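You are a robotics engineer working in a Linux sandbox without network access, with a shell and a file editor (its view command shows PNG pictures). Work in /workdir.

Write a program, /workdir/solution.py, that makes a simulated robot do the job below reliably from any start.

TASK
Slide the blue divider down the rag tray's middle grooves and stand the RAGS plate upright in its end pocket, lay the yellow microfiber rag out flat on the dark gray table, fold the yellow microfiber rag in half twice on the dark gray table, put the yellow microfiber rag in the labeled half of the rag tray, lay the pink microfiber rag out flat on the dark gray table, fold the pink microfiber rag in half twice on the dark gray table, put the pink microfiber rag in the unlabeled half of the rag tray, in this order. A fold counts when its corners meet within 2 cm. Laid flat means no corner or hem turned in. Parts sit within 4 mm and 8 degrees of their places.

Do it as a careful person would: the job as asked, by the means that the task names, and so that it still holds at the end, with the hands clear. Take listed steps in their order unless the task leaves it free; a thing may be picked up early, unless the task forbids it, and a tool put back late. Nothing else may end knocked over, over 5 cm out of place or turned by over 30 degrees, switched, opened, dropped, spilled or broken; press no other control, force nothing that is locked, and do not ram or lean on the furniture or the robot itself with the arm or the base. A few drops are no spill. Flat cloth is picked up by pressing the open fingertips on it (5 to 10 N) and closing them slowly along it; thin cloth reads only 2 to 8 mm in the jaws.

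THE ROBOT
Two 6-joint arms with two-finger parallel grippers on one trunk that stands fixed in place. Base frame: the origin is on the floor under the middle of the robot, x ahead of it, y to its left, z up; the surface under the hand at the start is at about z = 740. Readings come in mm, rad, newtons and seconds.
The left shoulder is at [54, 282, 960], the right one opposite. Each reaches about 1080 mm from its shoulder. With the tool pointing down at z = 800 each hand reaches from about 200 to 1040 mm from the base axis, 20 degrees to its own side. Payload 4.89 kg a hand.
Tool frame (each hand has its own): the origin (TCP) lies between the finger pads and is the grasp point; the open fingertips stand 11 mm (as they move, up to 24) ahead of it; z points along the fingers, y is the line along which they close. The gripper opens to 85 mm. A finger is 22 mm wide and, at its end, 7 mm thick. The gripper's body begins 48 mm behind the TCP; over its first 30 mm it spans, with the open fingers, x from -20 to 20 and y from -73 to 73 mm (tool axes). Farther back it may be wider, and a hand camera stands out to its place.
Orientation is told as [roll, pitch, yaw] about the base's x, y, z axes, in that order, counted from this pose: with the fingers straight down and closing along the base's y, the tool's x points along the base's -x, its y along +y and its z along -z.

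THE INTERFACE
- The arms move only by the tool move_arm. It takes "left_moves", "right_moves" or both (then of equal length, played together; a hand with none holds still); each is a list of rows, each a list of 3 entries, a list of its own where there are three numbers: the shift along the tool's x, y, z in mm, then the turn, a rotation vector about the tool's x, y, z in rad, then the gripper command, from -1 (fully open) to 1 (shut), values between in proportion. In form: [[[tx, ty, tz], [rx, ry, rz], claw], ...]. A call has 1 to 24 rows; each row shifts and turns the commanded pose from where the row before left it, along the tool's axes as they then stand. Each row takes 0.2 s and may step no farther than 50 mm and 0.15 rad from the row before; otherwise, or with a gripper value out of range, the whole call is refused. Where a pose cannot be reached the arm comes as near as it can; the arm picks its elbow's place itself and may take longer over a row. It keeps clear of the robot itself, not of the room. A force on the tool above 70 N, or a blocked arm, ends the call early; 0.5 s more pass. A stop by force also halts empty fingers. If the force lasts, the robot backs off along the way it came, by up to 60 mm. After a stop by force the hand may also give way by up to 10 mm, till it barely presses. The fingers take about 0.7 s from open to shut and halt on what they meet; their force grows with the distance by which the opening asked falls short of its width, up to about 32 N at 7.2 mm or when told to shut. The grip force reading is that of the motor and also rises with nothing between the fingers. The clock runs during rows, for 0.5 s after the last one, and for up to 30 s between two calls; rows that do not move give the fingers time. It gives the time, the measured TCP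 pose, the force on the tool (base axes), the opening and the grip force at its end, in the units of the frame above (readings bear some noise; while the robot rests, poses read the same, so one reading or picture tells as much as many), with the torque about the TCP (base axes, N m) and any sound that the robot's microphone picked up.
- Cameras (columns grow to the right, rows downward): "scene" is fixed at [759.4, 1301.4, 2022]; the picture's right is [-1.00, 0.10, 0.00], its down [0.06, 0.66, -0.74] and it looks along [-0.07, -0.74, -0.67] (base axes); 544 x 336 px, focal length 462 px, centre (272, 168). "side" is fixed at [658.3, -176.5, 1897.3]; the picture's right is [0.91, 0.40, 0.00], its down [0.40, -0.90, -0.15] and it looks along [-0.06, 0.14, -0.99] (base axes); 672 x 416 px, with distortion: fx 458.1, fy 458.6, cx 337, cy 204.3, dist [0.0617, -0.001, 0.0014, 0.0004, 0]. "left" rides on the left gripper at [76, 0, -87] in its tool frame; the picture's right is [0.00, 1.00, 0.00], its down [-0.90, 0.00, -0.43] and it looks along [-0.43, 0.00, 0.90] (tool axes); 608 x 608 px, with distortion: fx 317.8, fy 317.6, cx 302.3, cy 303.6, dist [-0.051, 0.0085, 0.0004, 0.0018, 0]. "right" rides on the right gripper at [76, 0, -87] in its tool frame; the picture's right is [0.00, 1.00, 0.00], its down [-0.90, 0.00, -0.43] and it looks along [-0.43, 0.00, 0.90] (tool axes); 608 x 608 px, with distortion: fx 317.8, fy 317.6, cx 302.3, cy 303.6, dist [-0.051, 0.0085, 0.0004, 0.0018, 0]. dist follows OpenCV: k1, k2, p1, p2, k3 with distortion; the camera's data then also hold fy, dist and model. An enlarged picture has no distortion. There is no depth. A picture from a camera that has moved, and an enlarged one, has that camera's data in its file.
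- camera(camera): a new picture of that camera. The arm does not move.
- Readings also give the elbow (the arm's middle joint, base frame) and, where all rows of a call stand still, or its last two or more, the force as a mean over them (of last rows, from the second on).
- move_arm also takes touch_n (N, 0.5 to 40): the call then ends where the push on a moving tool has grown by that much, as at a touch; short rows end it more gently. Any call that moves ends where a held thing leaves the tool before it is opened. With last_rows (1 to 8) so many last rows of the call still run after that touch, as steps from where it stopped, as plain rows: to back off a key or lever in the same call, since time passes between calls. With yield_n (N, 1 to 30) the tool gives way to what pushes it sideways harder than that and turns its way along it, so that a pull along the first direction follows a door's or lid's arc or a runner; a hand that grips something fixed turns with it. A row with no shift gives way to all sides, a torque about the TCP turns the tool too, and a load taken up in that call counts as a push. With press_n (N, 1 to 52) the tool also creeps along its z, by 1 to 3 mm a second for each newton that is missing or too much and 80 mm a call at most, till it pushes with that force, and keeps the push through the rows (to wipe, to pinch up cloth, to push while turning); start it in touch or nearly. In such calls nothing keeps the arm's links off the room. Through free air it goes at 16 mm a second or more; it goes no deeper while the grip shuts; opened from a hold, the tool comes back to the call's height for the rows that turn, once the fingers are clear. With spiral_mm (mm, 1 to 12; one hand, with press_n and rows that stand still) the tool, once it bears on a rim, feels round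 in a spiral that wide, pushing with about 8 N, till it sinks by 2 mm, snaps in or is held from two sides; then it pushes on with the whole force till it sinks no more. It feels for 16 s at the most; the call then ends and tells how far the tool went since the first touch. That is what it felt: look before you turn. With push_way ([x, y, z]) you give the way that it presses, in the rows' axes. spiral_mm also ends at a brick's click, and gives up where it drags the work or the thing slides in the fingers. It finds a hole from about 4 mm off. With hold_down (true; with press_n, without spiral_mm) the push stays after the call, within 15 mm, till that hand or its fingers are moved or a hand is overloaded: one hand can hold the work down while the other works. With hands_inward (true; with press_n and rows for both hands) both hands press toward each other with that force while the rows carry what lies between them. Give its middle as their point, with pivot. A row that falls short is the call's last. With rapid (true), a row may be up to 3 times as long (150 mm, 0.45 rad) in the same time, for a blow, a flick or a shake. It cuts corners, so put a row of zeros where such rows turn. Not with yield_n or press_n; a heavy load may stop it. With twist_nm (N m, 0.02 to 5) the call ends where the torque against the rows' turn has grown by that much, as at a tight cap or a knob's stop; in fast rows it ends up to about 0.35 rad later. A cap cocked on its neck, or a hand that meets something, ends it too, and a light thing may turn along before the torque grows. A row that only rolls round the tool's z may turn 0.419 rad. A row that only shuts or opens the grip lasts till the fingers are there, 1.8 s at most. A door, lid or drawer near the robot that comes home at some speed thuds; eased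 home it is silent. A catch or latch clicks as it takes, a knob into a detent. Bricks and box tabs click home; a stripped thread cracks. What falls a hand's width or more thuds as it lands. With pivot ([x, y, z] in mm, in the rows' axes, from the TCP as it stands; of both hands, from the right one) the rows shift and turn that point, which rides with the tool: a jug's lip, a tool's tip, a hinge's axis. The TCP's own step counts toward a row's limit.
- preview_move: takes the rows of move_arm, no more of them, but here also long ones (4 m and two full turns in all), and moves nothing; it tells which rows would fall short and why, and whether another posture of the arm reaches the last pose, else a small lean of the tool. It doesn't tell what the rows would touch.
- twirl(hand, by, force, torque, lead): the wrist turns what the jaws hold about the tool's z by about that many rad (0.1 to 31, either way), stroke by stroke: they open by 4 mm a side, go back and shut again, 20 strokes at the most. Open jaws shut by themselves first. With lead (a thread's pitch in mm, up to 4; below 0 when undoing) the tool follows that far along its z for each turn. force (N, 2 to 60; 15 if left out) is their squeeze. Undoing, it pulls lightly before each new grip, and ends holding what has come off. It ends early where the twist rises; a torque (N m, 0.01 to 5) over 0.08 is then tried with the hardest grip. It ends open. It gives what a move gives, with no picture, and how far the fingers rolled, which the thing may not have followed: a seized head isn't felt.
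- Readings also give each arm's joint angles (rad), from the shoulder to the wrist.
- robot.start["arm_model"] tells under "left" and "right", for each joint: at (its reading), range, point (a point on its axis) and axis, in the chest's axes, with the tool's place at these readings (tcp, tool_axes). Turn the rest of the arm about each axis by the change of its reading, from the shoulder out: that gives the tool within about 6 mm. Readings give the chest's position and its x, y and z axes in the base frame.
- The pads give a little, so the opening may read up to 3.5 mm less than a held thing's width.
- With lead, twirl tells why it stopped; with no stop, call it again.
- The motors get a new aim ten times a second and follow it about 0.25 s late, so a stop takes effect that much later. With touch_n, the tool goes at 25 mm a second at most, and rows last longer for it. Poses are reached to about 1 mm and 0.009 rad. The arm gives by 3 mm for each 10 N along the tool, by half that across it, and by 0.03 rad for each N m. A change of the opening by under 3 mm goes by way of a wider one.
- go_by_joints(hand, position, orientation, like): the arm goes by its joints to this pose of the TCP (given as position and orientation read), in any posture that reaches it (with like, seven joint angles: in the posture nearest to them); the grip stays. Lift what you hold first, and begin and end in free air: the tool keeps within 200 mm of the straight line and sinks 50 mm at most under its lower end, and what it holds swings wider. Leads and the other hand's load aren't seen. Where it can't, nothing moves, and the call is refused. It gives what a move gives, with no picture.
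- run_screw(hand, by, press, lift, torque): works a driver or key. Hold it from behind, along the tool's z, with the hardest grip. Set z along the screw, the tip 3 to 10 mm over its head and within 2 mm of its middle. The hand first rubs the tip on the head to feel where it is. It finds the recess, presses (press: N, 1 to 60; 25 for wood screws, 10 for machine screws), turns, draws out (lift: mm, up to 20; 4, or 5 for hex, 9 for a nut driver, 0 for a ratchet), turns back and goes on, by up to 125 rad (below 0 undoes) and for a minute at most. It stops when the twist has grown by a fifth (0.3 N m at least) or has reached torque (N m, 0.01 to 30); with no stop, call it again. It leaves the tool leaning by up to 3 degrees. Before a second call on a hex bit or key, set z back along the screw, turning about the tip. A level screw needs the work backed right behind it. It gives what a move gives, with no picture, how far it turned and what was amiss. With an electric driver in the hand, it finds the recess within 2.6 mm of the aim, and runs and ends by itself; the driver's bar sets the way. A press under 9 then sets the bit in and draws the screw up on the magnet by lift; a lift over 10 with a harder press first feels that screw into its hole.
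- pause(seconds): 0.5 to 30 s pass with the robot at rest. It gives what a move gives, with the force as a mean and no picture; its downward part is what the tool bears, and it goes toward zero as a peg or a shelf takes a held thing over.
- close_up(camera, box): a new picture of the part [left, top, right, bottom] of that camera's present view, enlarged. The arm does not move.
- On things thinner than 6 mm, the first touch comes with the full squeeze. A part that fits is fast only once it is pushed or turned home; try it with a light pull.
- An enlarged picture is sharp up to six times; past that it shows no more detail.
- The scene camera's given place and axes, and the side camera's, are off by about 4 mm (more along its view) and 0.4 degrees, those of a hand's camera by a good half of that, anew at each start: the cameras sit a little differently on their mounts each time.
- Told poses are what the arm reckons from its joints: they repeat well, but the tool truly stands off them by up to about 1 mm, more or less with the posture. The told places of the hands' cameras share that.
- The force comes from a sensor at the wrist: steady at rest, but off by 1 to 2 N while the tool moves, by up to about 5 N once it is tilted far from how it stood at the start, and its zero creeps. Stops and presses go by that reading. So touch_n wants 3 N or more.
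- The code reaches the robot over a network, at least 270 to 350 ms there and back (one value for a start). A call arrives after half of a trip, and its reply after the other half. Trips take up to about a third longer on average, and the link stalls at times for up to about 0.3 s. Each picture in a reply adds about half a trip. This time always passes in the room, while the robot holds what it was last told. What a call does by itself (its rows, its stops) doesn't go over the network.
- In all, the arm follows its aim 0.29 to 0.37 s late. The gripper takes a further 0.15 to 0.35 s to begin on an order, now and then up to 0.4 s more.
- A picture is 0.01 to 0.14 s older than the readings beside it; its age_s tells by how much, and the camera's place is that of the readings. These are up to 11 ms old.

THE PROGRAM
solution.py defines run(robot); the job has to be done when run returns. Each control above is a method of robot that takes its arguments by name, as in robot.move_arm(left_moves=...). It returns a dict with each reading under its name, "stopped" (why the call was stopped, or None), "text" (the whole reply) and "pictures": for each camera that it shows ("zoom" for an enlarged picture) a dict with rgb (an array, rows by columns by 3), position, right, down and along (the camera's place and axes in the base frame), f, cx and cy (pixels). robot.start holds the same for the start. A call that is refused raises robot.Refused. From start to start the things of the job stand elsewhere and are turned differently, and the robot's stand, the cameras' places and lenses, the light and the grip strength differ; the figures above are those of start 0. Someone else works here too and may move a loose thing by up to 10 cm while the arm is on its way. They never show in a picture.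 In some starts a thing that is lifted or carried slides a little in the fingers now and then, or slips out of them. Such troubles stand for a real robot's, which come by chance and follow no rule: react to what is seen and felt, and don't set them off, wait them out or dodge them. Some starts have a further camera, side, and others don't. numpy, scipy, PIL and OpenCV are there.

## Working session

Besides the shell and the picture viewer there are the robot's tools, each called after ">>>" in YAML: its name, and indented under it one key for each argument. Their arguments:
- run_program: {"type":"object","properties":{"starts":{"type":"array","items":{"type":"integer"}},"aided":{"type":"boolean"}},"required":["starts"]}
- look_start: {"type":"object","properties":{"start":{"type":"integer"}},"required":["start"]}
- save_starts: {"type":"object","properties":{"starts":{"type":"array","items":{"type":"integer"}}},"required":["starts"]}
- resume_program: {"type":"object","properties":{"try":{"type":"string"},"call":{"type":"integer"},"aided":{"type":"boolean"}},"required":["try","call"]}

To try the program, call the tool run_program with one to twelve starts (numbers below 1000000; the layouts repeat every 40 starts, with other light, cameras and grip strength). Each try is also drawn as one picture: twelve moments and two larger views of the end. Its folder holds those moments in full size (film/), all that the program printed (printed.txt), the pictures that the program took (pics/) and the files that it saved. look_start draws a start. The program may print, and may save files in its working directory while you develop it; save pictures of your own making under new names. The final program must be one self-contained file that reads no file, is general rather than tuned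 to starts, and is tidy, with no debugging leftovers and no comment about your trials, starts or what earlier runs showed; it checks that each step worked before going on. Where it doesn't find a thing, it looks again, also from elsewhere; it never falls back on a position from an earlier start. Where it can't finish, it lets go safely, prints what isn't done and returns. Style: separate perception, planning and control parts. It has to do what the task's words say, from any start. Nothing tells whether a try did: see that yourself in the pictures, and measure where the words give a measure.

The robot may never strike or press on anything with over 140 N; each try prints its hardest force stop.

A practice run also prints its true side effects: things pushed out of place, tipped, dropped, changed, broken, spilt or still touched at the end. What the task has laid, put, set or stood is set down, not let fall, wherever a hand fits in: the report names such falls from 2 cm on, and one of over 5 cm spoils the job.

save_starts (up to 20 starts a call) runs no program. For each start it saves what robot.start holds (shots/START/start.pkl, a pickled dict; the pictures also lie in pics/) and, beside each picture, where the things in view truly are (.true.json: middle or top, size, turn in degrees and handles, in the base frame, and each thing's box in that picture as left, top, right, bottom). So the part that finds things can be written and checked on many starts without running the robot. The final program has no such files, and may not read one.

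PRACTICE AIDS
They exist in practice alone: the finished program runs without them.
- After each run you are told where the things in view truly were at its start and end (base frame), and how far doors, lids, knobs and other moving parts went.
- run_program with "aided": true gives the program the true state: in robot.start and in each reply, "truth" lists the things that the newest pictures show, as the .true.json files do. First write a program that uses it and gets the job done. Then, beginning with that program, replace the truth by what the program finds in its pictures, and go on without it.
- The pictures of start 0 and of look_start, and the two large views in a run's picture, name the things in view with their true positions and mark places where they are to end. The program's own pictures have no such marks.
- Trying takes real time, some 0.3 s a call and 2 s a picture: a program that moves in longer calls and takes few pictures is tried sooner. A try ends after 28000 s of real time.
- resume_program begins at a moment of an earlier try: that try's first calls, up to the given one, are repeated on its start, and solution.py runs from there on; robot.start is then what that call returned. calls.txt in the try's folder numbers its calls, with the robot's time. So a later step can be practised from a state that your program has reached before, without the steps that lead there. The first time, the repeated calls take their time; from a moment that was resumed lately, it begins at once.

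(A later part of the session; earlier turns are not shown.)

```bash
cd /workdir; cat src/b2_rags.py src/d2_fold_plan.py; cat tmp/m4.py tmp/m2.py
```

```text
# ---------------------------------------------------------------- perception: rags

RAG_SIDE = 294.0


class Corner(NamedTuple):
    """A point of a rag's outline; trust tells how much it looks like one of the rag's own corners."""
    index: int
    point: np.ndarray
    trust: float


class Side(NamedTuple):
    """The outline from one corner to another, with the cloth on its left."""
    first: Corner
    second: Corner
    points: np.ndarray
    hem: float

    @property
    def chord(self):
        return self.second.point - self.first.point

    @property
    def outward(self):
        return -across(unit(self.chord))

    @property
    def inward(self):
        """At each end, the way into the cloth along the rag's diagonal."""
        return (turned(unit(self.points[30] - self.points[6]), np.pi / 4),
                turned(unit(self.points[-30] - self.points[-6]), -np.pi / 4))

    @property
    def bulge(self):
        return abs((self.points - self.first.point) @ across(unit(self.chord))).max()

    @property
    def belly(self):
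        """How far the side bulges outward."""
        return ((self.points - self.first.point) @ self.outward).max()

    @property
    def trust(self):
        return self.first.trust + self.second.trust + 1.5 * self.hem - abs(len(self.points) - RAG_SIDE + 15) / 110


def evenly_spaced(outline):
    """A closed outline, smoothed, turning left, with a point for each mm."""
    outline = ndimage.gaussian_filter1d(outline, 2, axis=0, mode="wrap")
    if cv2.contourArea(outline.astype(np.float32), True) < 0:
        outline = outline[::-1]
    run = np.cumsum(norm(outline - np.roll(outline, 1, 0)))
    return np.stack([np.interp(np.arange(run[-1]), run, outline[:, i], period=run[-1]) for i in (0, 1)], -1)


def fit_line(points):
    """The line (a, b, c) with a x + b y + c = 0 through most of the points."""
    dx, dy, x, y = cv2.fitLine(np.asarray(points, np.float32), cv2.DIST_L1, 0, 0.01, 0.01).ravel()
    return np.array([-dy, dx, dy * x - dx * y], float)


def side_lengths(corners):
    return norm(np.roll(corners, -1, 0) - corners)


def rag_outline(picture, colour, middle, half, grain):
    top = TopView(picture, middle, half, grain=grain)
    pixels = largest_outline(colour_mask(top.rgb, colour))
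    if pixels is None or cv2.contourArea(pixels) * grain ** 2 < 4000:
        return None
    return evenly_spaced(top.world(pixels))


class RagView:
    """A rag as a hand's camera sees it from above."""

    def __init__(self, picture, colour, middle, half=300):
        self.picture, self.colour = picture, colour
        self.outline = rag_outline(picture, colour, middle, half, 0.5)
        if self.outline is None:
            raise Trouble(f"the {colour} rag is not in view")
        self.area = cv2.contourArea(self.outline.astype(np.float32))
        moments = cv2.moments(self.outline.astype(np.float32))
        self.centroid = np.array([moments["m10"], moments["m01"]]) / moments["m00"]
        self.hem = self._hem()

    def _hem(self):
        """For each point of the outline, how clearly the hem, which is of a richer colour, runs along it (0 to 1)."""
        inward = across(unit(np.roll(self.outline, -3, 0) - np.roll(self.outline, 3, 0)))

        def paleness(depths):
            colours = self.picture.colours(at_height(self.outline + inward * depths[:, None, None], TABLE_Z + 2))
            colours = ndimage.gaussian_filter1d(colours.mean(0) + 1.0, 3, axis=0, mode="wrap")
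            return np.log(colours.min(1) / colours.max(1))

        return np.clip((paleness(np.arange(6.5, 13, 0.5)) - paleness(np.arange(2, 4, 0.5)) - 0.01) / 0.05, 0, 1)

    def stretch(self, first, last):
        return np.arange(first, last) % len(self.outline)

    def corners(self):
        before, after = self.outline - np.roll(self.outline, 13, 0), np.roll(self.outline, -13, 0) - self.outline
        bend = wrap(heading(after) - heading(before))
        found = []
        for i in np.flatnonzero((bend == ndimage.maximum_filter1d(bend, 25, mode="wrap")) & (bend > 0.6)):
            arms = self.stretch(i - 27, i - 4)[::-1], self.stretch(i + 5, i + 28)
            ways = [unit(self.outline[arm[-4]] - self.outline[arm[0]]) for arm in arms]
            angle = np.arccos(ways[0] @ ways[1])
            sharp = np.clip((bend[i] / (np.pi - angle) - 0.7) / 0.2, 0, 1)
            square = np.exp(-((angle - np.pi / 2) / 0.45) ** 2)
            hems = [self.hem[arm].mean() for arm in arms]
            trust = square * (0.5 + 0.5 * sharp) * (0.2 + 0.3 * max(hems) + 0.5 * min(hems))
            found.append(Corner(i, self.outline[i], trust))
        return found

    def sides(self):
        """Stretches of the outline from corner to corner, those most like a side of the rag first."""
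        found = []
        for a, b in itertools.permutations(self.corners(), 2):
            between = self.stretch(a.index, a.index + (b.index - a.index) % len(self.outline))
            if 140 < len(between) < 380 and norm(a.point - b.point) > 110:
                found.append(Side(a, b, self.outline[between], self.hem[between].mean()))
        return sorted(found, key=lambda side: -side.trust)

    def frame(self, way=-AHEAD):
        """Where the outline's four sides meet: near right, far right, far left, near left, as seen from this way."""
        corners = cv2.boxPoints(cv2.minAreaRect(self.outline.astype(np.float32))).astype(float)
        for _ in range(2):
            lines = []
            for a, b in zip(np.roll(corners, 1, 0), corners):
                along = unit(b - a)
                share = (self.outline - a) @ along / norm(b - a)
                near = (abs(share - 0.5) < 0.35) & (abs((self.outline - a) @ across(along)) < 40)
                lines.append(fit_line(self.outline[near] if near.sum() > 20 else [a, b]))
            meets = np.cross(lines, np.roll(lines, -1, 0))
            if abs(meets[:, 2]).min() > 0.5:
                corners = meets[:, :2] / meets[:, 2:]
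        corners = corners[np.argsort(heading(corners - corners.mean(0)))]
        return np.roll(corners, -np.argmax(corners @ turned(way, np.pi / 4)), 0)

    def missing(self, corners):
        """How far the outline stays from each of these corners."""
        return norm(self.outline - corners[:, None]).min(1)

    def is_square(self):
        """Whether the rag shows its whole square with its hem, but perhaps for the corners."""
        return (side_lengths(self.frame()).min() > 0.95 * RAG_SIDE and self.area > 0.92 * RAG_SIDE ** 2
                and self.hem.mean() > 0.8)

    def is_flat(self):
        frame = self.frame()  #dev
        dev.note('flat?', side_lengths(frame), self.missing(frame), round(self.area / RAG_SIDE ** 2, 3), round(self.hem.mean(), 2))  #dev
        return self.is_square() and self.area > 0.97 * RAG_SIDE ** 2 and self.missing(self.frame()).max() < 8

    def is_folded(self, layers):
        """Whether the outline is that of so many layers which lie on each other."""
        frame = self.frame()
        excess = np.sort(side_lengths(frame)) - RAG_SIDE / np.array([2, 2, layers / 2, layers / 2])
        dev.note('folded?', side_lengths(frame), self.missing(frame), round(self.area * layers / RAG_SIDE ** 2, 3))  #dev
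        return abs(excess).max() < 18 and self.missing(frame).max() < 18 and self.area * layers > 0.92 * RAG_SIDE ** 2


def corner_rise(picture, colour, corner, along, outward):
    """How far a side's end seems to jut out, in a slanting view from within the rag: about as far as it stands up."""
    outline = rag_outline(picture, colour, corner + along * 40, 75, 0.5)
    if outline is None:
        return 0.0
    run, out = (outline - corner) @ along, (outline - corner) @ outward
    straight, end = (out > -25) & (abs(run - 65) < 28), (out > -25) & (run < 37)
    if min(straight.sum(), end.sum()) < 20:
        return 0.0
    return (out - np.polyval(np.polyfit(run[straight], out[straight], 1), run))[end].max()


# ---------------------------------------------------------------- planning: spreading, folding and stowing

DRAW = ((60.0, 320.0), (-30.0, 305.0), (-30.0, 225.0), (110.0, 115.0), (195.0, 35.0))
SPREAD_END = 294.0
FOLD_OVERHANG = 20.0
FOLD_END = 284.0
STAGE = 35.0


def place_at_edge(table, blocks, size, then):
    """The y at the table's front edge with room of this size for a rag, where both hands clamp it most easily."""
    costs = {}
    for y in np.arange(10, table.left - 165, 20):
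        room = rectangle(np.array([table.front + size[0] / 2, y]), 0, size[0], size[1] + 36)
        if y / 500 < min(costs.values(), default=np.inf) and all(gap_between(room, b.outline) > 0 for b in blocks):
            grips = {h: (np.array([table.front + 3, y + SIDE[h] * (size[1] / 2 - GRIP_INSET)]), OVERHANG + 3) for h in HANDS}
            clamps = plan_clamps(grips, blocks, then)
            if clamps:
                costs[y] = y / 500 + sum(clamp.cost for clamp in clamps.values())
    if not costs:
        raise Trouble("there is no room on the table to lay out a rag")
    return min(costs, key=costs.get)


def work_places(table, blocks):
    """The middle of the place where rags are turned and spread, and the y at which one and two layers are folded."""
    spread_y = place_at_edge(table, blocks, (325, RAG_SIDE + 8),
                             lambda hand, clamp: spread_paths(hand, clamp, table.front, clamp.tips[1]))
    fold_y = {layers: place_at_edge(table, blocks, (305, RAG_SIDE / layers),
                                    lambda hand, clamp: fold_paths(clamp, table.front, layers))
              for layers in (1, 2)}
    return np.array([table.front + 175, spread_y]), fold_y


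def best_side(view, way, liking=0.5):
    """The most trusted side of the rag, with some liking for those that face this way."""
    sides = view.sides()
    if not sides:
        raise Trouble("the rag shows no side")
    return max(sides, key=lambda side: side.trust + liking * side.outward @ way)


def hang_and_draw(clamp, front, y):
    """A rag is lifted till it hangs by its corners; then it is lowered before the table and drawn over its edge."""
    slants = [max(clamp.last_slant, 0) * share for share in (0.5, 0, 0, 0.5, 1)]
    path = [clamp.pose(np.array([front + x, y]), height, slant) for (x, height), slant in zip(DRAW, slants)]
    return clamp.lift(120)[:2] + path[:1], path[1:]


def spread_paths(hand, clamp, front, y):
    """The ways to hang the rag up, to draw it onto the table and to let go."""
    hang, draw = hang_and_draw(clamp, front, y)
    release = clamp.turn_over(np.array([front + SPREAD_END, y]), 0.4 * SIDE[hand])
    return [hang, draw + release[:1], release[1:]]


def fold_insets(loose):
    """How far from the rag's sides each hand clamps it: clear of open corners, which a finger would turn in."""
    return {h: 33.0 if loose in (None, h) else 2 * GRIP_INSET - 33.0 for h in HANDS}


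def fold_grips(near, far, front, insets):
    """For each hand, where it clamps the near end and how far that is from the hem. Corners come right one first."""
    width, grips = norm(far[1] - far[0]), {}
    for hand, share in (("left", 1 - insets["left"] / width), ("right", insets["right"] / width)):
        hem, goal = (right + (left - right) * share for right, left in (near, far))
        along = unit(goal - hem)
        bite = (front + 3 - hem[0]) / along[0]
        grips[hand] = hem + along * bite, bite
    return grips


def fold_ends(clamps, corners, loose):
    """Where the clamps let go, so that the held end comes to lie on the free end with these corners."""
    hem, insets = unit(corners["left"] - corners["right"]), fold_insets(loose)
    middle = (corners["left"] + corners["right"]) / 2 + hem * (insets["right"] - insets["left"]) / 2
    if loose:
        middle = middle + hem * SIDE[loose] * 2.5 - across(hem) * 5.5
    half = norm(clamps["left"].tips - clamps["right"].tips) / 2
    return {h: middle + hem * SIDE[h] * half - across(hem) * clamp.bite for h, clamp in clamps.items()}


def free_end(clamp, front):
    """Where the rag's other end is expected, behind the clamp, when it has been drawn onto the table for a fold."""
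    return np.array([front + FOLD_END + clamp.bite - RAG_SIDE, clamp.tips[1]])


def fold_paths(clamp, front, layers, end=None):
    """The ways to hang the rag up, to draw it onto the table and double it back most of the way, to lay the held
    end on the free one, and to let go. The middle of the pads ends over `end`."""
    hang, draw = hang_and_draw(clamp, front, clamp.tips[1])
    far, expected = np.array([front + FOLD_END, clamp.tips[1]]), free_end(clamp, front) + AHEAD * clamp.bite
    end = expected if end is None else end
    release = clamp.slip_out(end, layers)
    low = release[0].tips[2] - TABLE_Z

    def arc(share, slant):
        xy = far + (expected - far) * share + (end - expected) * np.clip((share - 0.7) / 0.2, 0, 1)
        return clamp.pose(xy, low + 80 * np.sin(np.pi * share), slant)

    back = [arc(share, np.interp(share, [0, 0.6], [clamp.last_slant, 0])) for share in (0, 0.15, 0.3, 0.45, 0.58, 0.7)]
    lay = [arc(share, clamp.slant * part) for share, part in ((0.8, 0.45), (0.9, 0.9))]
    return [hang, draw + back, lay + release[:1], release[1:]]


def hoist_path(clamp, diagonal):
    """Lifts a folded rag by a corner till it hangs higher than the tray."""
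    lift = clamp.lift(diagonal - clamp.bite)
    return lift + [lift[-1].raised(85)]


class Stowing(NamedTuple):
    """The paths that lay a hanging rag along a diagonal of its half of the tray and let go. Then the rag is drawn
    back a little, which frees corners that stand on their tips, and its corners are patted down."""
    lay: list
    leave: list
    draw: list
    pat: list


def stow_paths(clamp, middle, way, diagonal, yaw):
    end, hang = middle + way * (diagonal / 2 - clamp.bite - 12), diagonal - clamp.bite
    tip = 12 - clamp.bite

    def poses(*rows):
        return [held_at("right", end - way * back, height, yaw, way * slant, *more) for back, height, slant, *more in rows]

    return Stowing(poses((hang - 10, hang + 85, 0), (hang - 10, hang + 15, 0), (hang - 35, hang - 2, 0),
                         (0.55 * hang, 0.72 * hang, 0.15), (0.22 * hang, 0.38 * hang, 0.2), (0, 19, 0.2)),
                   poses((0, 19, 0.2, 18, 3), (0, 19, 0.2, 18), (-2, 64, 0.15, 18, 5), (-2, 100, 0, 18)),
                   poses((30, 13, 0), (44, 13, 0, 0, 4)),
                   poses((tip + 54, 50, -0.3), (tip + 54, 14, -0.3), (tip + 24, 10.5, -0.3, 0, 3), (tip, 10.5, -0.3, 0, 3),
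                         (tip, 35, -0.3, 0, 3), (tip + 10, 100, 0)))


def plan_stowing(clamp, tray, middle, diagonal):
    """Of the four diagonals, takes the one within reach that brings the loose corners nearest to the robot."""
    for way in sorted(direction(tray.angle + np.pi / 4 + np.arange(4) * np.pi / 2), key=lambda way: way[0]):
        for yaw in sorted(both_ways(way), key=lambda yaw: abs(yaw - clamp.yaw)):
            stowing = stow_paths(clamp, middle, way, diagonal, yaw)
            if followable("right", sum(stowing, [])):
                return stowing
    raise Trouble("the tray is out of reach")
from m2 import *
import time
for pat in sys.argv[1:]:
  for f in sorted(glob.glob('/workdir/runs/'+pat+'.pkl')):
    P,T=load(f); part,k=(L.PLATE,'label plate') if 'plate' in f else (L.DIVIDER,'tray divider'); t=T[k]; t0=time.time()
    s,b=L.search_slab([P],part.face,np.array(t['centre'][:2])+[40,-30],250)
    print(f[18:-4],round(s,2),(b.middle-b.axes[2]*part.thickness/2-t['centre']).round(1),'tilt',round(np.degrees(np.arcsin(b.axes[2,2]))),t['tilt'],'yaw',round(np.degrees(b.angle)),t['yaw'],b.axes[:2,2].round(2),round(time.time()-t0,1))
from p3 import *
import pickle,glob,sys,re
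def fix(run):
    l=[l for l in open(f'/workdir/runs/{run}/log.txt') if l.startswith('fix')]
    if not l: return np.zeros(6)
    v=np.array([float(x) for x in re.findall(r'-?\d+\.?\d*',l[-1])]); return np.r_[v[:3],np.radians(v[3:6]/10)]
def load(pat):
    f=sorted(glob.glob('/workdir/runs/'+pat+'.pkl'))[0] if not pat.startswith('/') else pat
    d,T=pickle.load(open(f,'rb')); return L.Picture(d).corrected(fix(f.split('/')[-2])),T
if __name__=='__main__':
    P,T=load('048_start217/06*'); b=L.PLATE.standing(L.Block(np.array([849.3,-119.1]),np.radians(60.6),L.HOLDER_SIZE)); print(b)
    for r in (9,9,3):
        e=L.find_edges(P,L.darkness,b,r); print([(k,e.offsets(b)[e.sides==k].round(1)[::6]) for k in range(4)]); b,_=L.fit_edges([e],b); print(b)
```

View /workdir/v/a.png

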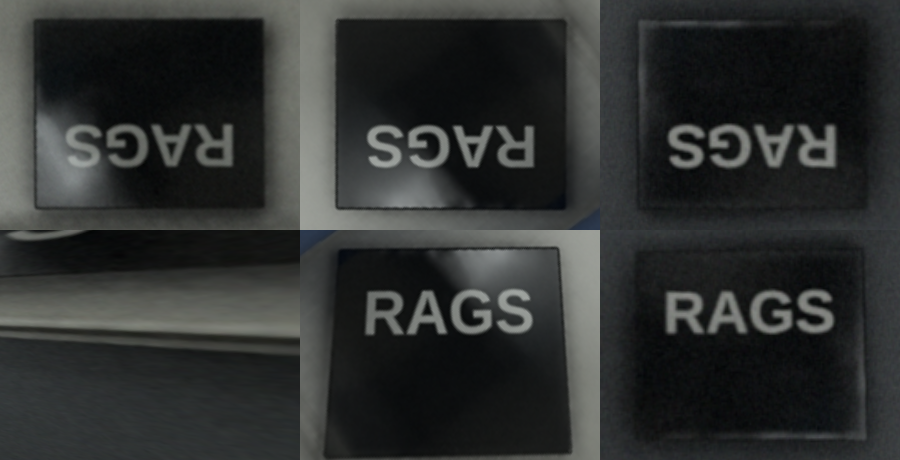

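```bash
cd /workdir; cat src/e2_scene.py src/d3_fallen_plan.py; grep -n "def brightness" -A22 src/b3_blocks.py
```

```text
# ---------------------------------------------------------------- control: looking round

def retried(step, times=3):
    """Runs step(attempt) till it ends without trouble."""
    for attempt in range(times):
        try:
            return step(attempt)
        except Trouble as trouble:
            dev.note('RETRY', step.__name__, trouble); dev.result('RETRY', step.__name__, trouble)  #dev
            if attempt == times - 1:
                raise


class Scene:
    """Finds the things on the table with the hands' cameras and keeps where they were last seen."""

    def __init__(self, arms):
        self.arms = arms
        self.table = self.tray = self.holder = None
        self.spot = self.fold_y = None
        self.dragged = {"holder": np.zeros(2), "tray": np.zeros(2)}

    @property
    def blocks(self):
        return [self.tray, self.holder, self.table.wall]

    def half_middle(self, labeled):
        return self.tray.world([95 if labeled else -95, 0, 0])[:2]

    def survey(self, attempt):
        """Finds the table, the tray and the holder, and how the cameras truly sit on the hands."""
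        arms = self.arms
        arms.go(WIDE_VIEWS[attempt])
        wide = {h: arms.look(h) for h in HANDS}
        front = table_edge(wide["right"], AHEAD, (280, 700), (-300, 0))
        self.table = Table(front, table_edge(wide["left"], LEFT, (400, 850), (front + 20, front + 260)))
        self.tray = self.search_tray([wide["right"]])
        self.calibrate_on_tray()
        self.calibrate_on_edge()
        self.holder = self.search_holder([wide["right"], wide["left"]])

    def pictures(self):
        return (self.arms.look_from(hand, pose) for hand, pose in lookouts(self.table))

    def search(self, feature, size, least, see, taken=(), beside=None):
        """Searches the table for a block till see(block) finds it there from close by."""
        for picture in itertools.chain(taken, self.pictures()):
            block, score = search_block(picture, feature, size, self.table.middle, self.table.half, beside)
            dev.note('search', size, block.middle, round(score, 2))  #dev
            block = see(block) if score > least else None
            if block:
                return block
        raise Trouble("a thing is not to be found on the table")

    def search_tray(self, taken=()):
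        return self.search(brightness, TRAY_SIZE, 0.5, self.see_tray, taken)

    def search_holder(self, taken=()):
        return self.search(woodiness, HOLDER_SIZE, 0.28, self.see_holder, taken, self.tray)

    def see_tray(self, tray):
        picture = self.arms.look_from("right", overhead("right", tray.world([0, 0, 0]), 290, crosswise(tray)))
        found, score = search_block(picture, brightness, TRAY_SIZE, tray.middle, 320)
        return measure_block(picture, brightness, found.facing(tray.angle), 3.5) if score > 0.4 else None

    def see_holder(self, holder):
        """The holder, with the divider at its back. Once the divider is out, it is taken to face as before."""
        for _ in range(3):
            picture = self.arms.look_from("right", overhead("right", holder.world([0, 0, 0]), 190, crosswise(holder)))
            before = holder
            holder, score = search_block(picture, woodiness, HOLDER_SIZE, holder.middle, 240, self.tray)
            dev.keep('holder'); dev.note('holder', holder.middle, round(np.degrees(holder.angle), 1), round(score, 2), divider_contrast(picture, holder), divider_contrast(picture, holder.reversed()))  #dev
            if score > 0.38 and norm(holder.middle - before.middle) < 30:
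                if self.holder:
                    return holder.facing(self.holder.angle)
                holder = max(holder, holder.reversed(), key=lambda block: divider_contrast(picture, block))
                return holder if divider_contrast(picture, holder) > 20 else None
        return None

    def find_tray(self):
        tray = self.see_tray(self.tray) or self.search_tray()
        self.tray = tray.facing(self.tray.angle)
        return self.tray

    def find_holder(self):
        self.holder = self.see_holder(self.holder) or self.search_holder()
        return self.holder

    def drag(self, name, by):
        """Drags the tray or the holder over the table and keeps count of how far it has come."""
        find = self.find_tray if name == "tray" else self.find_holder
        block = find()
        self.arms.rub({"right": shift_path(block, block.shifted(by))}, 60, 12)
        self.dragged[name] = self.dragged[name] + find().middle - block.middle

    def put_back(self, _attempt):
        """Takes what has been drawn nearer back to where it stood."""
        for name in self.dragged:
            if norm(self.dragged[name]) > 25:
                self.drag(name, -self.dragged[name])
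                dev.result('back', name, self.dragged[name])  #dev
            if norm(self.dragged[name]) > 25:
                raise Trouble(f"the {name} is not back in its place")

    def calibrate_on_tray(self):
        """Views of the tray from opposite sides tell the right camera's fix and the end that has the pocket."""
        arms, tray = self.arms, self.tray
        arms.fixes["right"] = np.zeros(6)
        views = ((0, 200, 0), (135, 260, 0), (-135, 260, np.pi), (0, 200, np.pi))
        pictures = [arms.look_from("right", overhead("right", tray.world([along, 0, 0]), distance, crosswise(tray) + flip))
                    for along, distance, flip in views]
        found = camera_fix(pictures, tray)
        if found is None:
            raise Trouble("the views of the tray disagree")
        fix, tray = found
        dev.note('fix', fix[:3], np.degrees(fix[3:]) * 10)  #dev
        arms.fixes["right"] = fix
        ends = [(pocket_contrast(picture.corrected(fix), block), block)
                for picture, block in zip(pictures[1:], (tray, tray.reversed()))]
        dev.note('pocket', [round(float(e[0]), 2) for e in ends])  #dev
        self.tray = max(ends, key=lambda end: end[0])[1]

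    def calibrate_on_edge(self):
        """The right camera measures the table's front edge, and the left one is set to see it there too."""
        arms, front = self.arms, self.table.front
        arms.fixes["left"] = np.zeros(6)
        arms.go({h: viewpoint(h, at_height([front + 100, y], TABLE_Z), distance)
                 for h, y, distance in (("left", 200, 305), ("right", -90, 200))})
        pictures = {h: arms.look(h) for h in HANDS}
        edges = {h: table_edge(pictures[h], AHEAD, (front - 25, front + 25), (-60, 140)) for h in HANDS}
        arms.fixes["left"][:3] = pictures["left"].axes[:, 0] * (edges["right"] - edges["left"])
        self.table = self.table._replace(front=edges["right"])
        dev.note('edge', round(front, 1), {h: round(e, 1) for h, e in edges.items()}, round(self.table.left))  #dev

    def choose_work_places(self):
        self.spot, self.fold_y = work_places(self.table, self.blocks)

    def find_rag(self, colour):
        """The rag's outline, wherever it lies on the table."""
        for hand, pose in sorted(lookouts(self.table), key=lambda lookout: lookout[0]):
            outline = rag_outline(self.arms.look_from(hand, pose), colour, self.table.middle, self.table.half + 30, 2.0)
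            if outline is not None:
                return outline
        raise Trouble(f"the {colour} rag is not on the table")

    def find_part(self, part, near):
        """The part as a slab, if its face shows anywhere on the table, else None. The search begins near this place."""
        first = self.arms.look_from("right", overhead("right", at_height(near, TABLE_Z), 280, 0.0))
        for picture in itertools.chain([first], self.pictures()):
            score, slab = search_slab([picture], part.face, picture.on_level(picture.size * [0.5, 0.38], TABLE_Z), 380)
            dev.keep('search_' + part.name); dev.note('slab', round(score, 2), slab.middle, slab.axes[:, 2] * 10)  #dev
            if score > 0.78 and (abs(slab.middle - at_height(self.table.middle, TABLE_Z + 40)) < [*self.table.half, 70]).all():
                near_by = [self.arms.look_from("right", pose) for pose in facing_views(part, slab)]
                score, slab = search_slab(near_by, part.face, slab.middle, 50 + part.length)
                dev.keep('close_' + part.name); dev.note('slab', round(score, 2), slab.middle, slab.axes[:, 2] * 10)  #dev
                if score > 0.86:
                    return slab
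        return None


# ---------------------------------------------------------------- planning: a part that has fallen

JUT = 21.0


def tray_walls(tray):
    length, width, height = tray.size
    walls = [([0, side * (width - 4) / 2], length, 4) for side in (1, -1)] + [([-190, 0], 4, width), ([196, 0], 16, width)]
    return [Block(tray.world([*at, 0])[:2], tray.angle, np.array([*size, height])) for at, *size in walls]


def facing_views(part, slab):
    """Viewpoints from which the slab's face is seen well."""
    if slab.axes[2, 2] < 0.6:
        return [aloft("right", slanting_view("right", slab.middle, -unit(slab.axes[2, :2])), 890)]
    return [viewpoint("right", slab.middle, 60 + 0.8 * part.length, yaw) for yaw in both_ways(slab.axes[0])]


class Pinch(NamedTuple):
    """A grip on a lying part's long edges, this far along it and this way round."""
    along: float
    flip: float

    def pose(self, slab, depth, opening=72.0, rows=1):
        """The hand with its fingertips this far beyond the slab's face."""
        axes = slab.axes.T @ turn(UP * self.flip) @ TOOL_DOWN
        point = slab.world([self.along, 0]) + axes[:, 2] * (depth - tip_reach(opening))
        return Pose(point, *yaw_and_lean(axes), opening, rows)

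    def is_free(self, slab, blocks):
        return slab.axes[2, 2] > 0.85 and followable("right", [self.pose(slab, depth) for depth in (-60, -3)], blocks)


def plan_pinch(part, slab, blocks):
    """The pinch nearest to the part's middle for which the hand has room; or None."""
    pinches = [Pinch(share * (part.length - 70), flip) for share in (0, 0.2, -0.2, 0.4, -0.4) for flip in (0.0, np.pi)]
    return min((pinch for pinch in pinches if pinch.is_free(slab, blocks)), default=None,
               key=lambda pinch: abs(pinch.along) + abs(pinch.pose(slab, 0).yaw))


def plan_freeing(part, slab, blocks, table):
    """The path of a fingertip that drags the part by the least that lets it lie flat with room to be pinched."""
    start, height = slab.middle[:2], slab.middle[2] - TABLE_Z + 8
    for distance, angle in itertools.product(range(30, 260, 20), np.arange(12) * np.pi / 6):
        goal = Slab.level(start + direction(angle) * distance, 6, slab.angle)
        outline = goal.corners(part)[:, :2]
        if ((abs(outline - table.middle) < table.half).all()
                and all(gap_between(outline, block.outline) > 8 for block in blocks) and plan_pinch(part, goal, blocks)):
            further = goal.middle[:2] + direction(angle) * 12
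            for yaw in both_ways(across(direction(angle))):
                path = [held_at("right", xy, height, yaw) for xy in np.linspace(start, further, 5)]
                if followable("right", path, blocks):
                    return path
    raise Trouble(f"there is no room to take hold of the fallen {part.name}")


def edge_grip(part, front, y, slant, yaw):
    """The fingers squeeze a part's top edge, which juts out over the table's, and tip the part up between them."""
    clamp, rise = Clamp(np.array([front, y]), JUT, yaw, 0.0, slant, slant), np.pi / 2 - slant

    def pose(angle):
        x, height = [PART_HEIGHT - JUT, 0] + PART_HEIGHT * direction(np.pi - angle) + JUT * direction(-rise)
        gap = (part.thickness + JUT * np.sin(rise - angle)) / np.cos(rise - angle)
        return clamp.pose(clamp.tips + AHEAD * x, height, slant, gap).but(opening=0.0, rows=3)

    first = pose(0)
    return [first.but(point=first.point - first.axes[:, 2] * 70, opening=48.0), first.but(opening=48.0, rows=4),
            first.but(opening=30.0, rows=2), *(pose(angle) for angle in np.linspace(0, rise, 5))]


def plan_edge_grip(part, pinch, front, blocks, rags):
    """Where on the table's front edge the part is laid, clear of all else, and the path that grips it there."""
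    for slant, y in itertools.product((0.8, 0.75, 0.65), sorted(np.arange(-300, 260, 20), key=abs)):
        room = rectangle(np.array([front + 15, y]), 0, 80, part.length + 30)
        slab = Slab.level([front + PART_HEIGHT / 2 - JUT, y], part.thickness, np.pi / 2)
        if all(gap_between(room, other) > 0 for other in [*rags, *(b.outline for b in blocks)]) and pinch.is_free(slab, blocks):
            for yaw in (np.pi / 2, -np.pi / 2):
                path = edge_grip(part, front, y, slant, yaw)
                if followable("right", path, blocks):
                    return slab, path
    raise Trouble(f"there is no room at the table's edge to take the {part.name} anew")
29:def brightness(rgb):
30-    return rgb.astype(np.float32).mean(-1)
31-
32-
33-def darkness(rgb):
34-    return -brightness(rgb)
35-
36-
37-def coldness(rgb):
38-    return rgb[..., 2].astype(np.float32) - rgb[..., 0]
39-
40-
41-def tint(rgb):
42-    """How much bluer than red a colour is, in light and in shadow alike."""
43-    return 100 * coldness(rgb) / (rgb[..., 2].astype(np.float32) + rgb[..., 0] + 20)
44-
45-
46-def blueness(rgb):
47-    return 5 * np.clip(tint(rgb) - 18, 0, 14)
48-
49-
50-def woodiness(rgb):
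51-    rags = cv2.dilate((colour_mask(rgb, "yellow") | colour_mask(rgb, "pink")).astype(np.uint8), np.ones((5, 5)))
```

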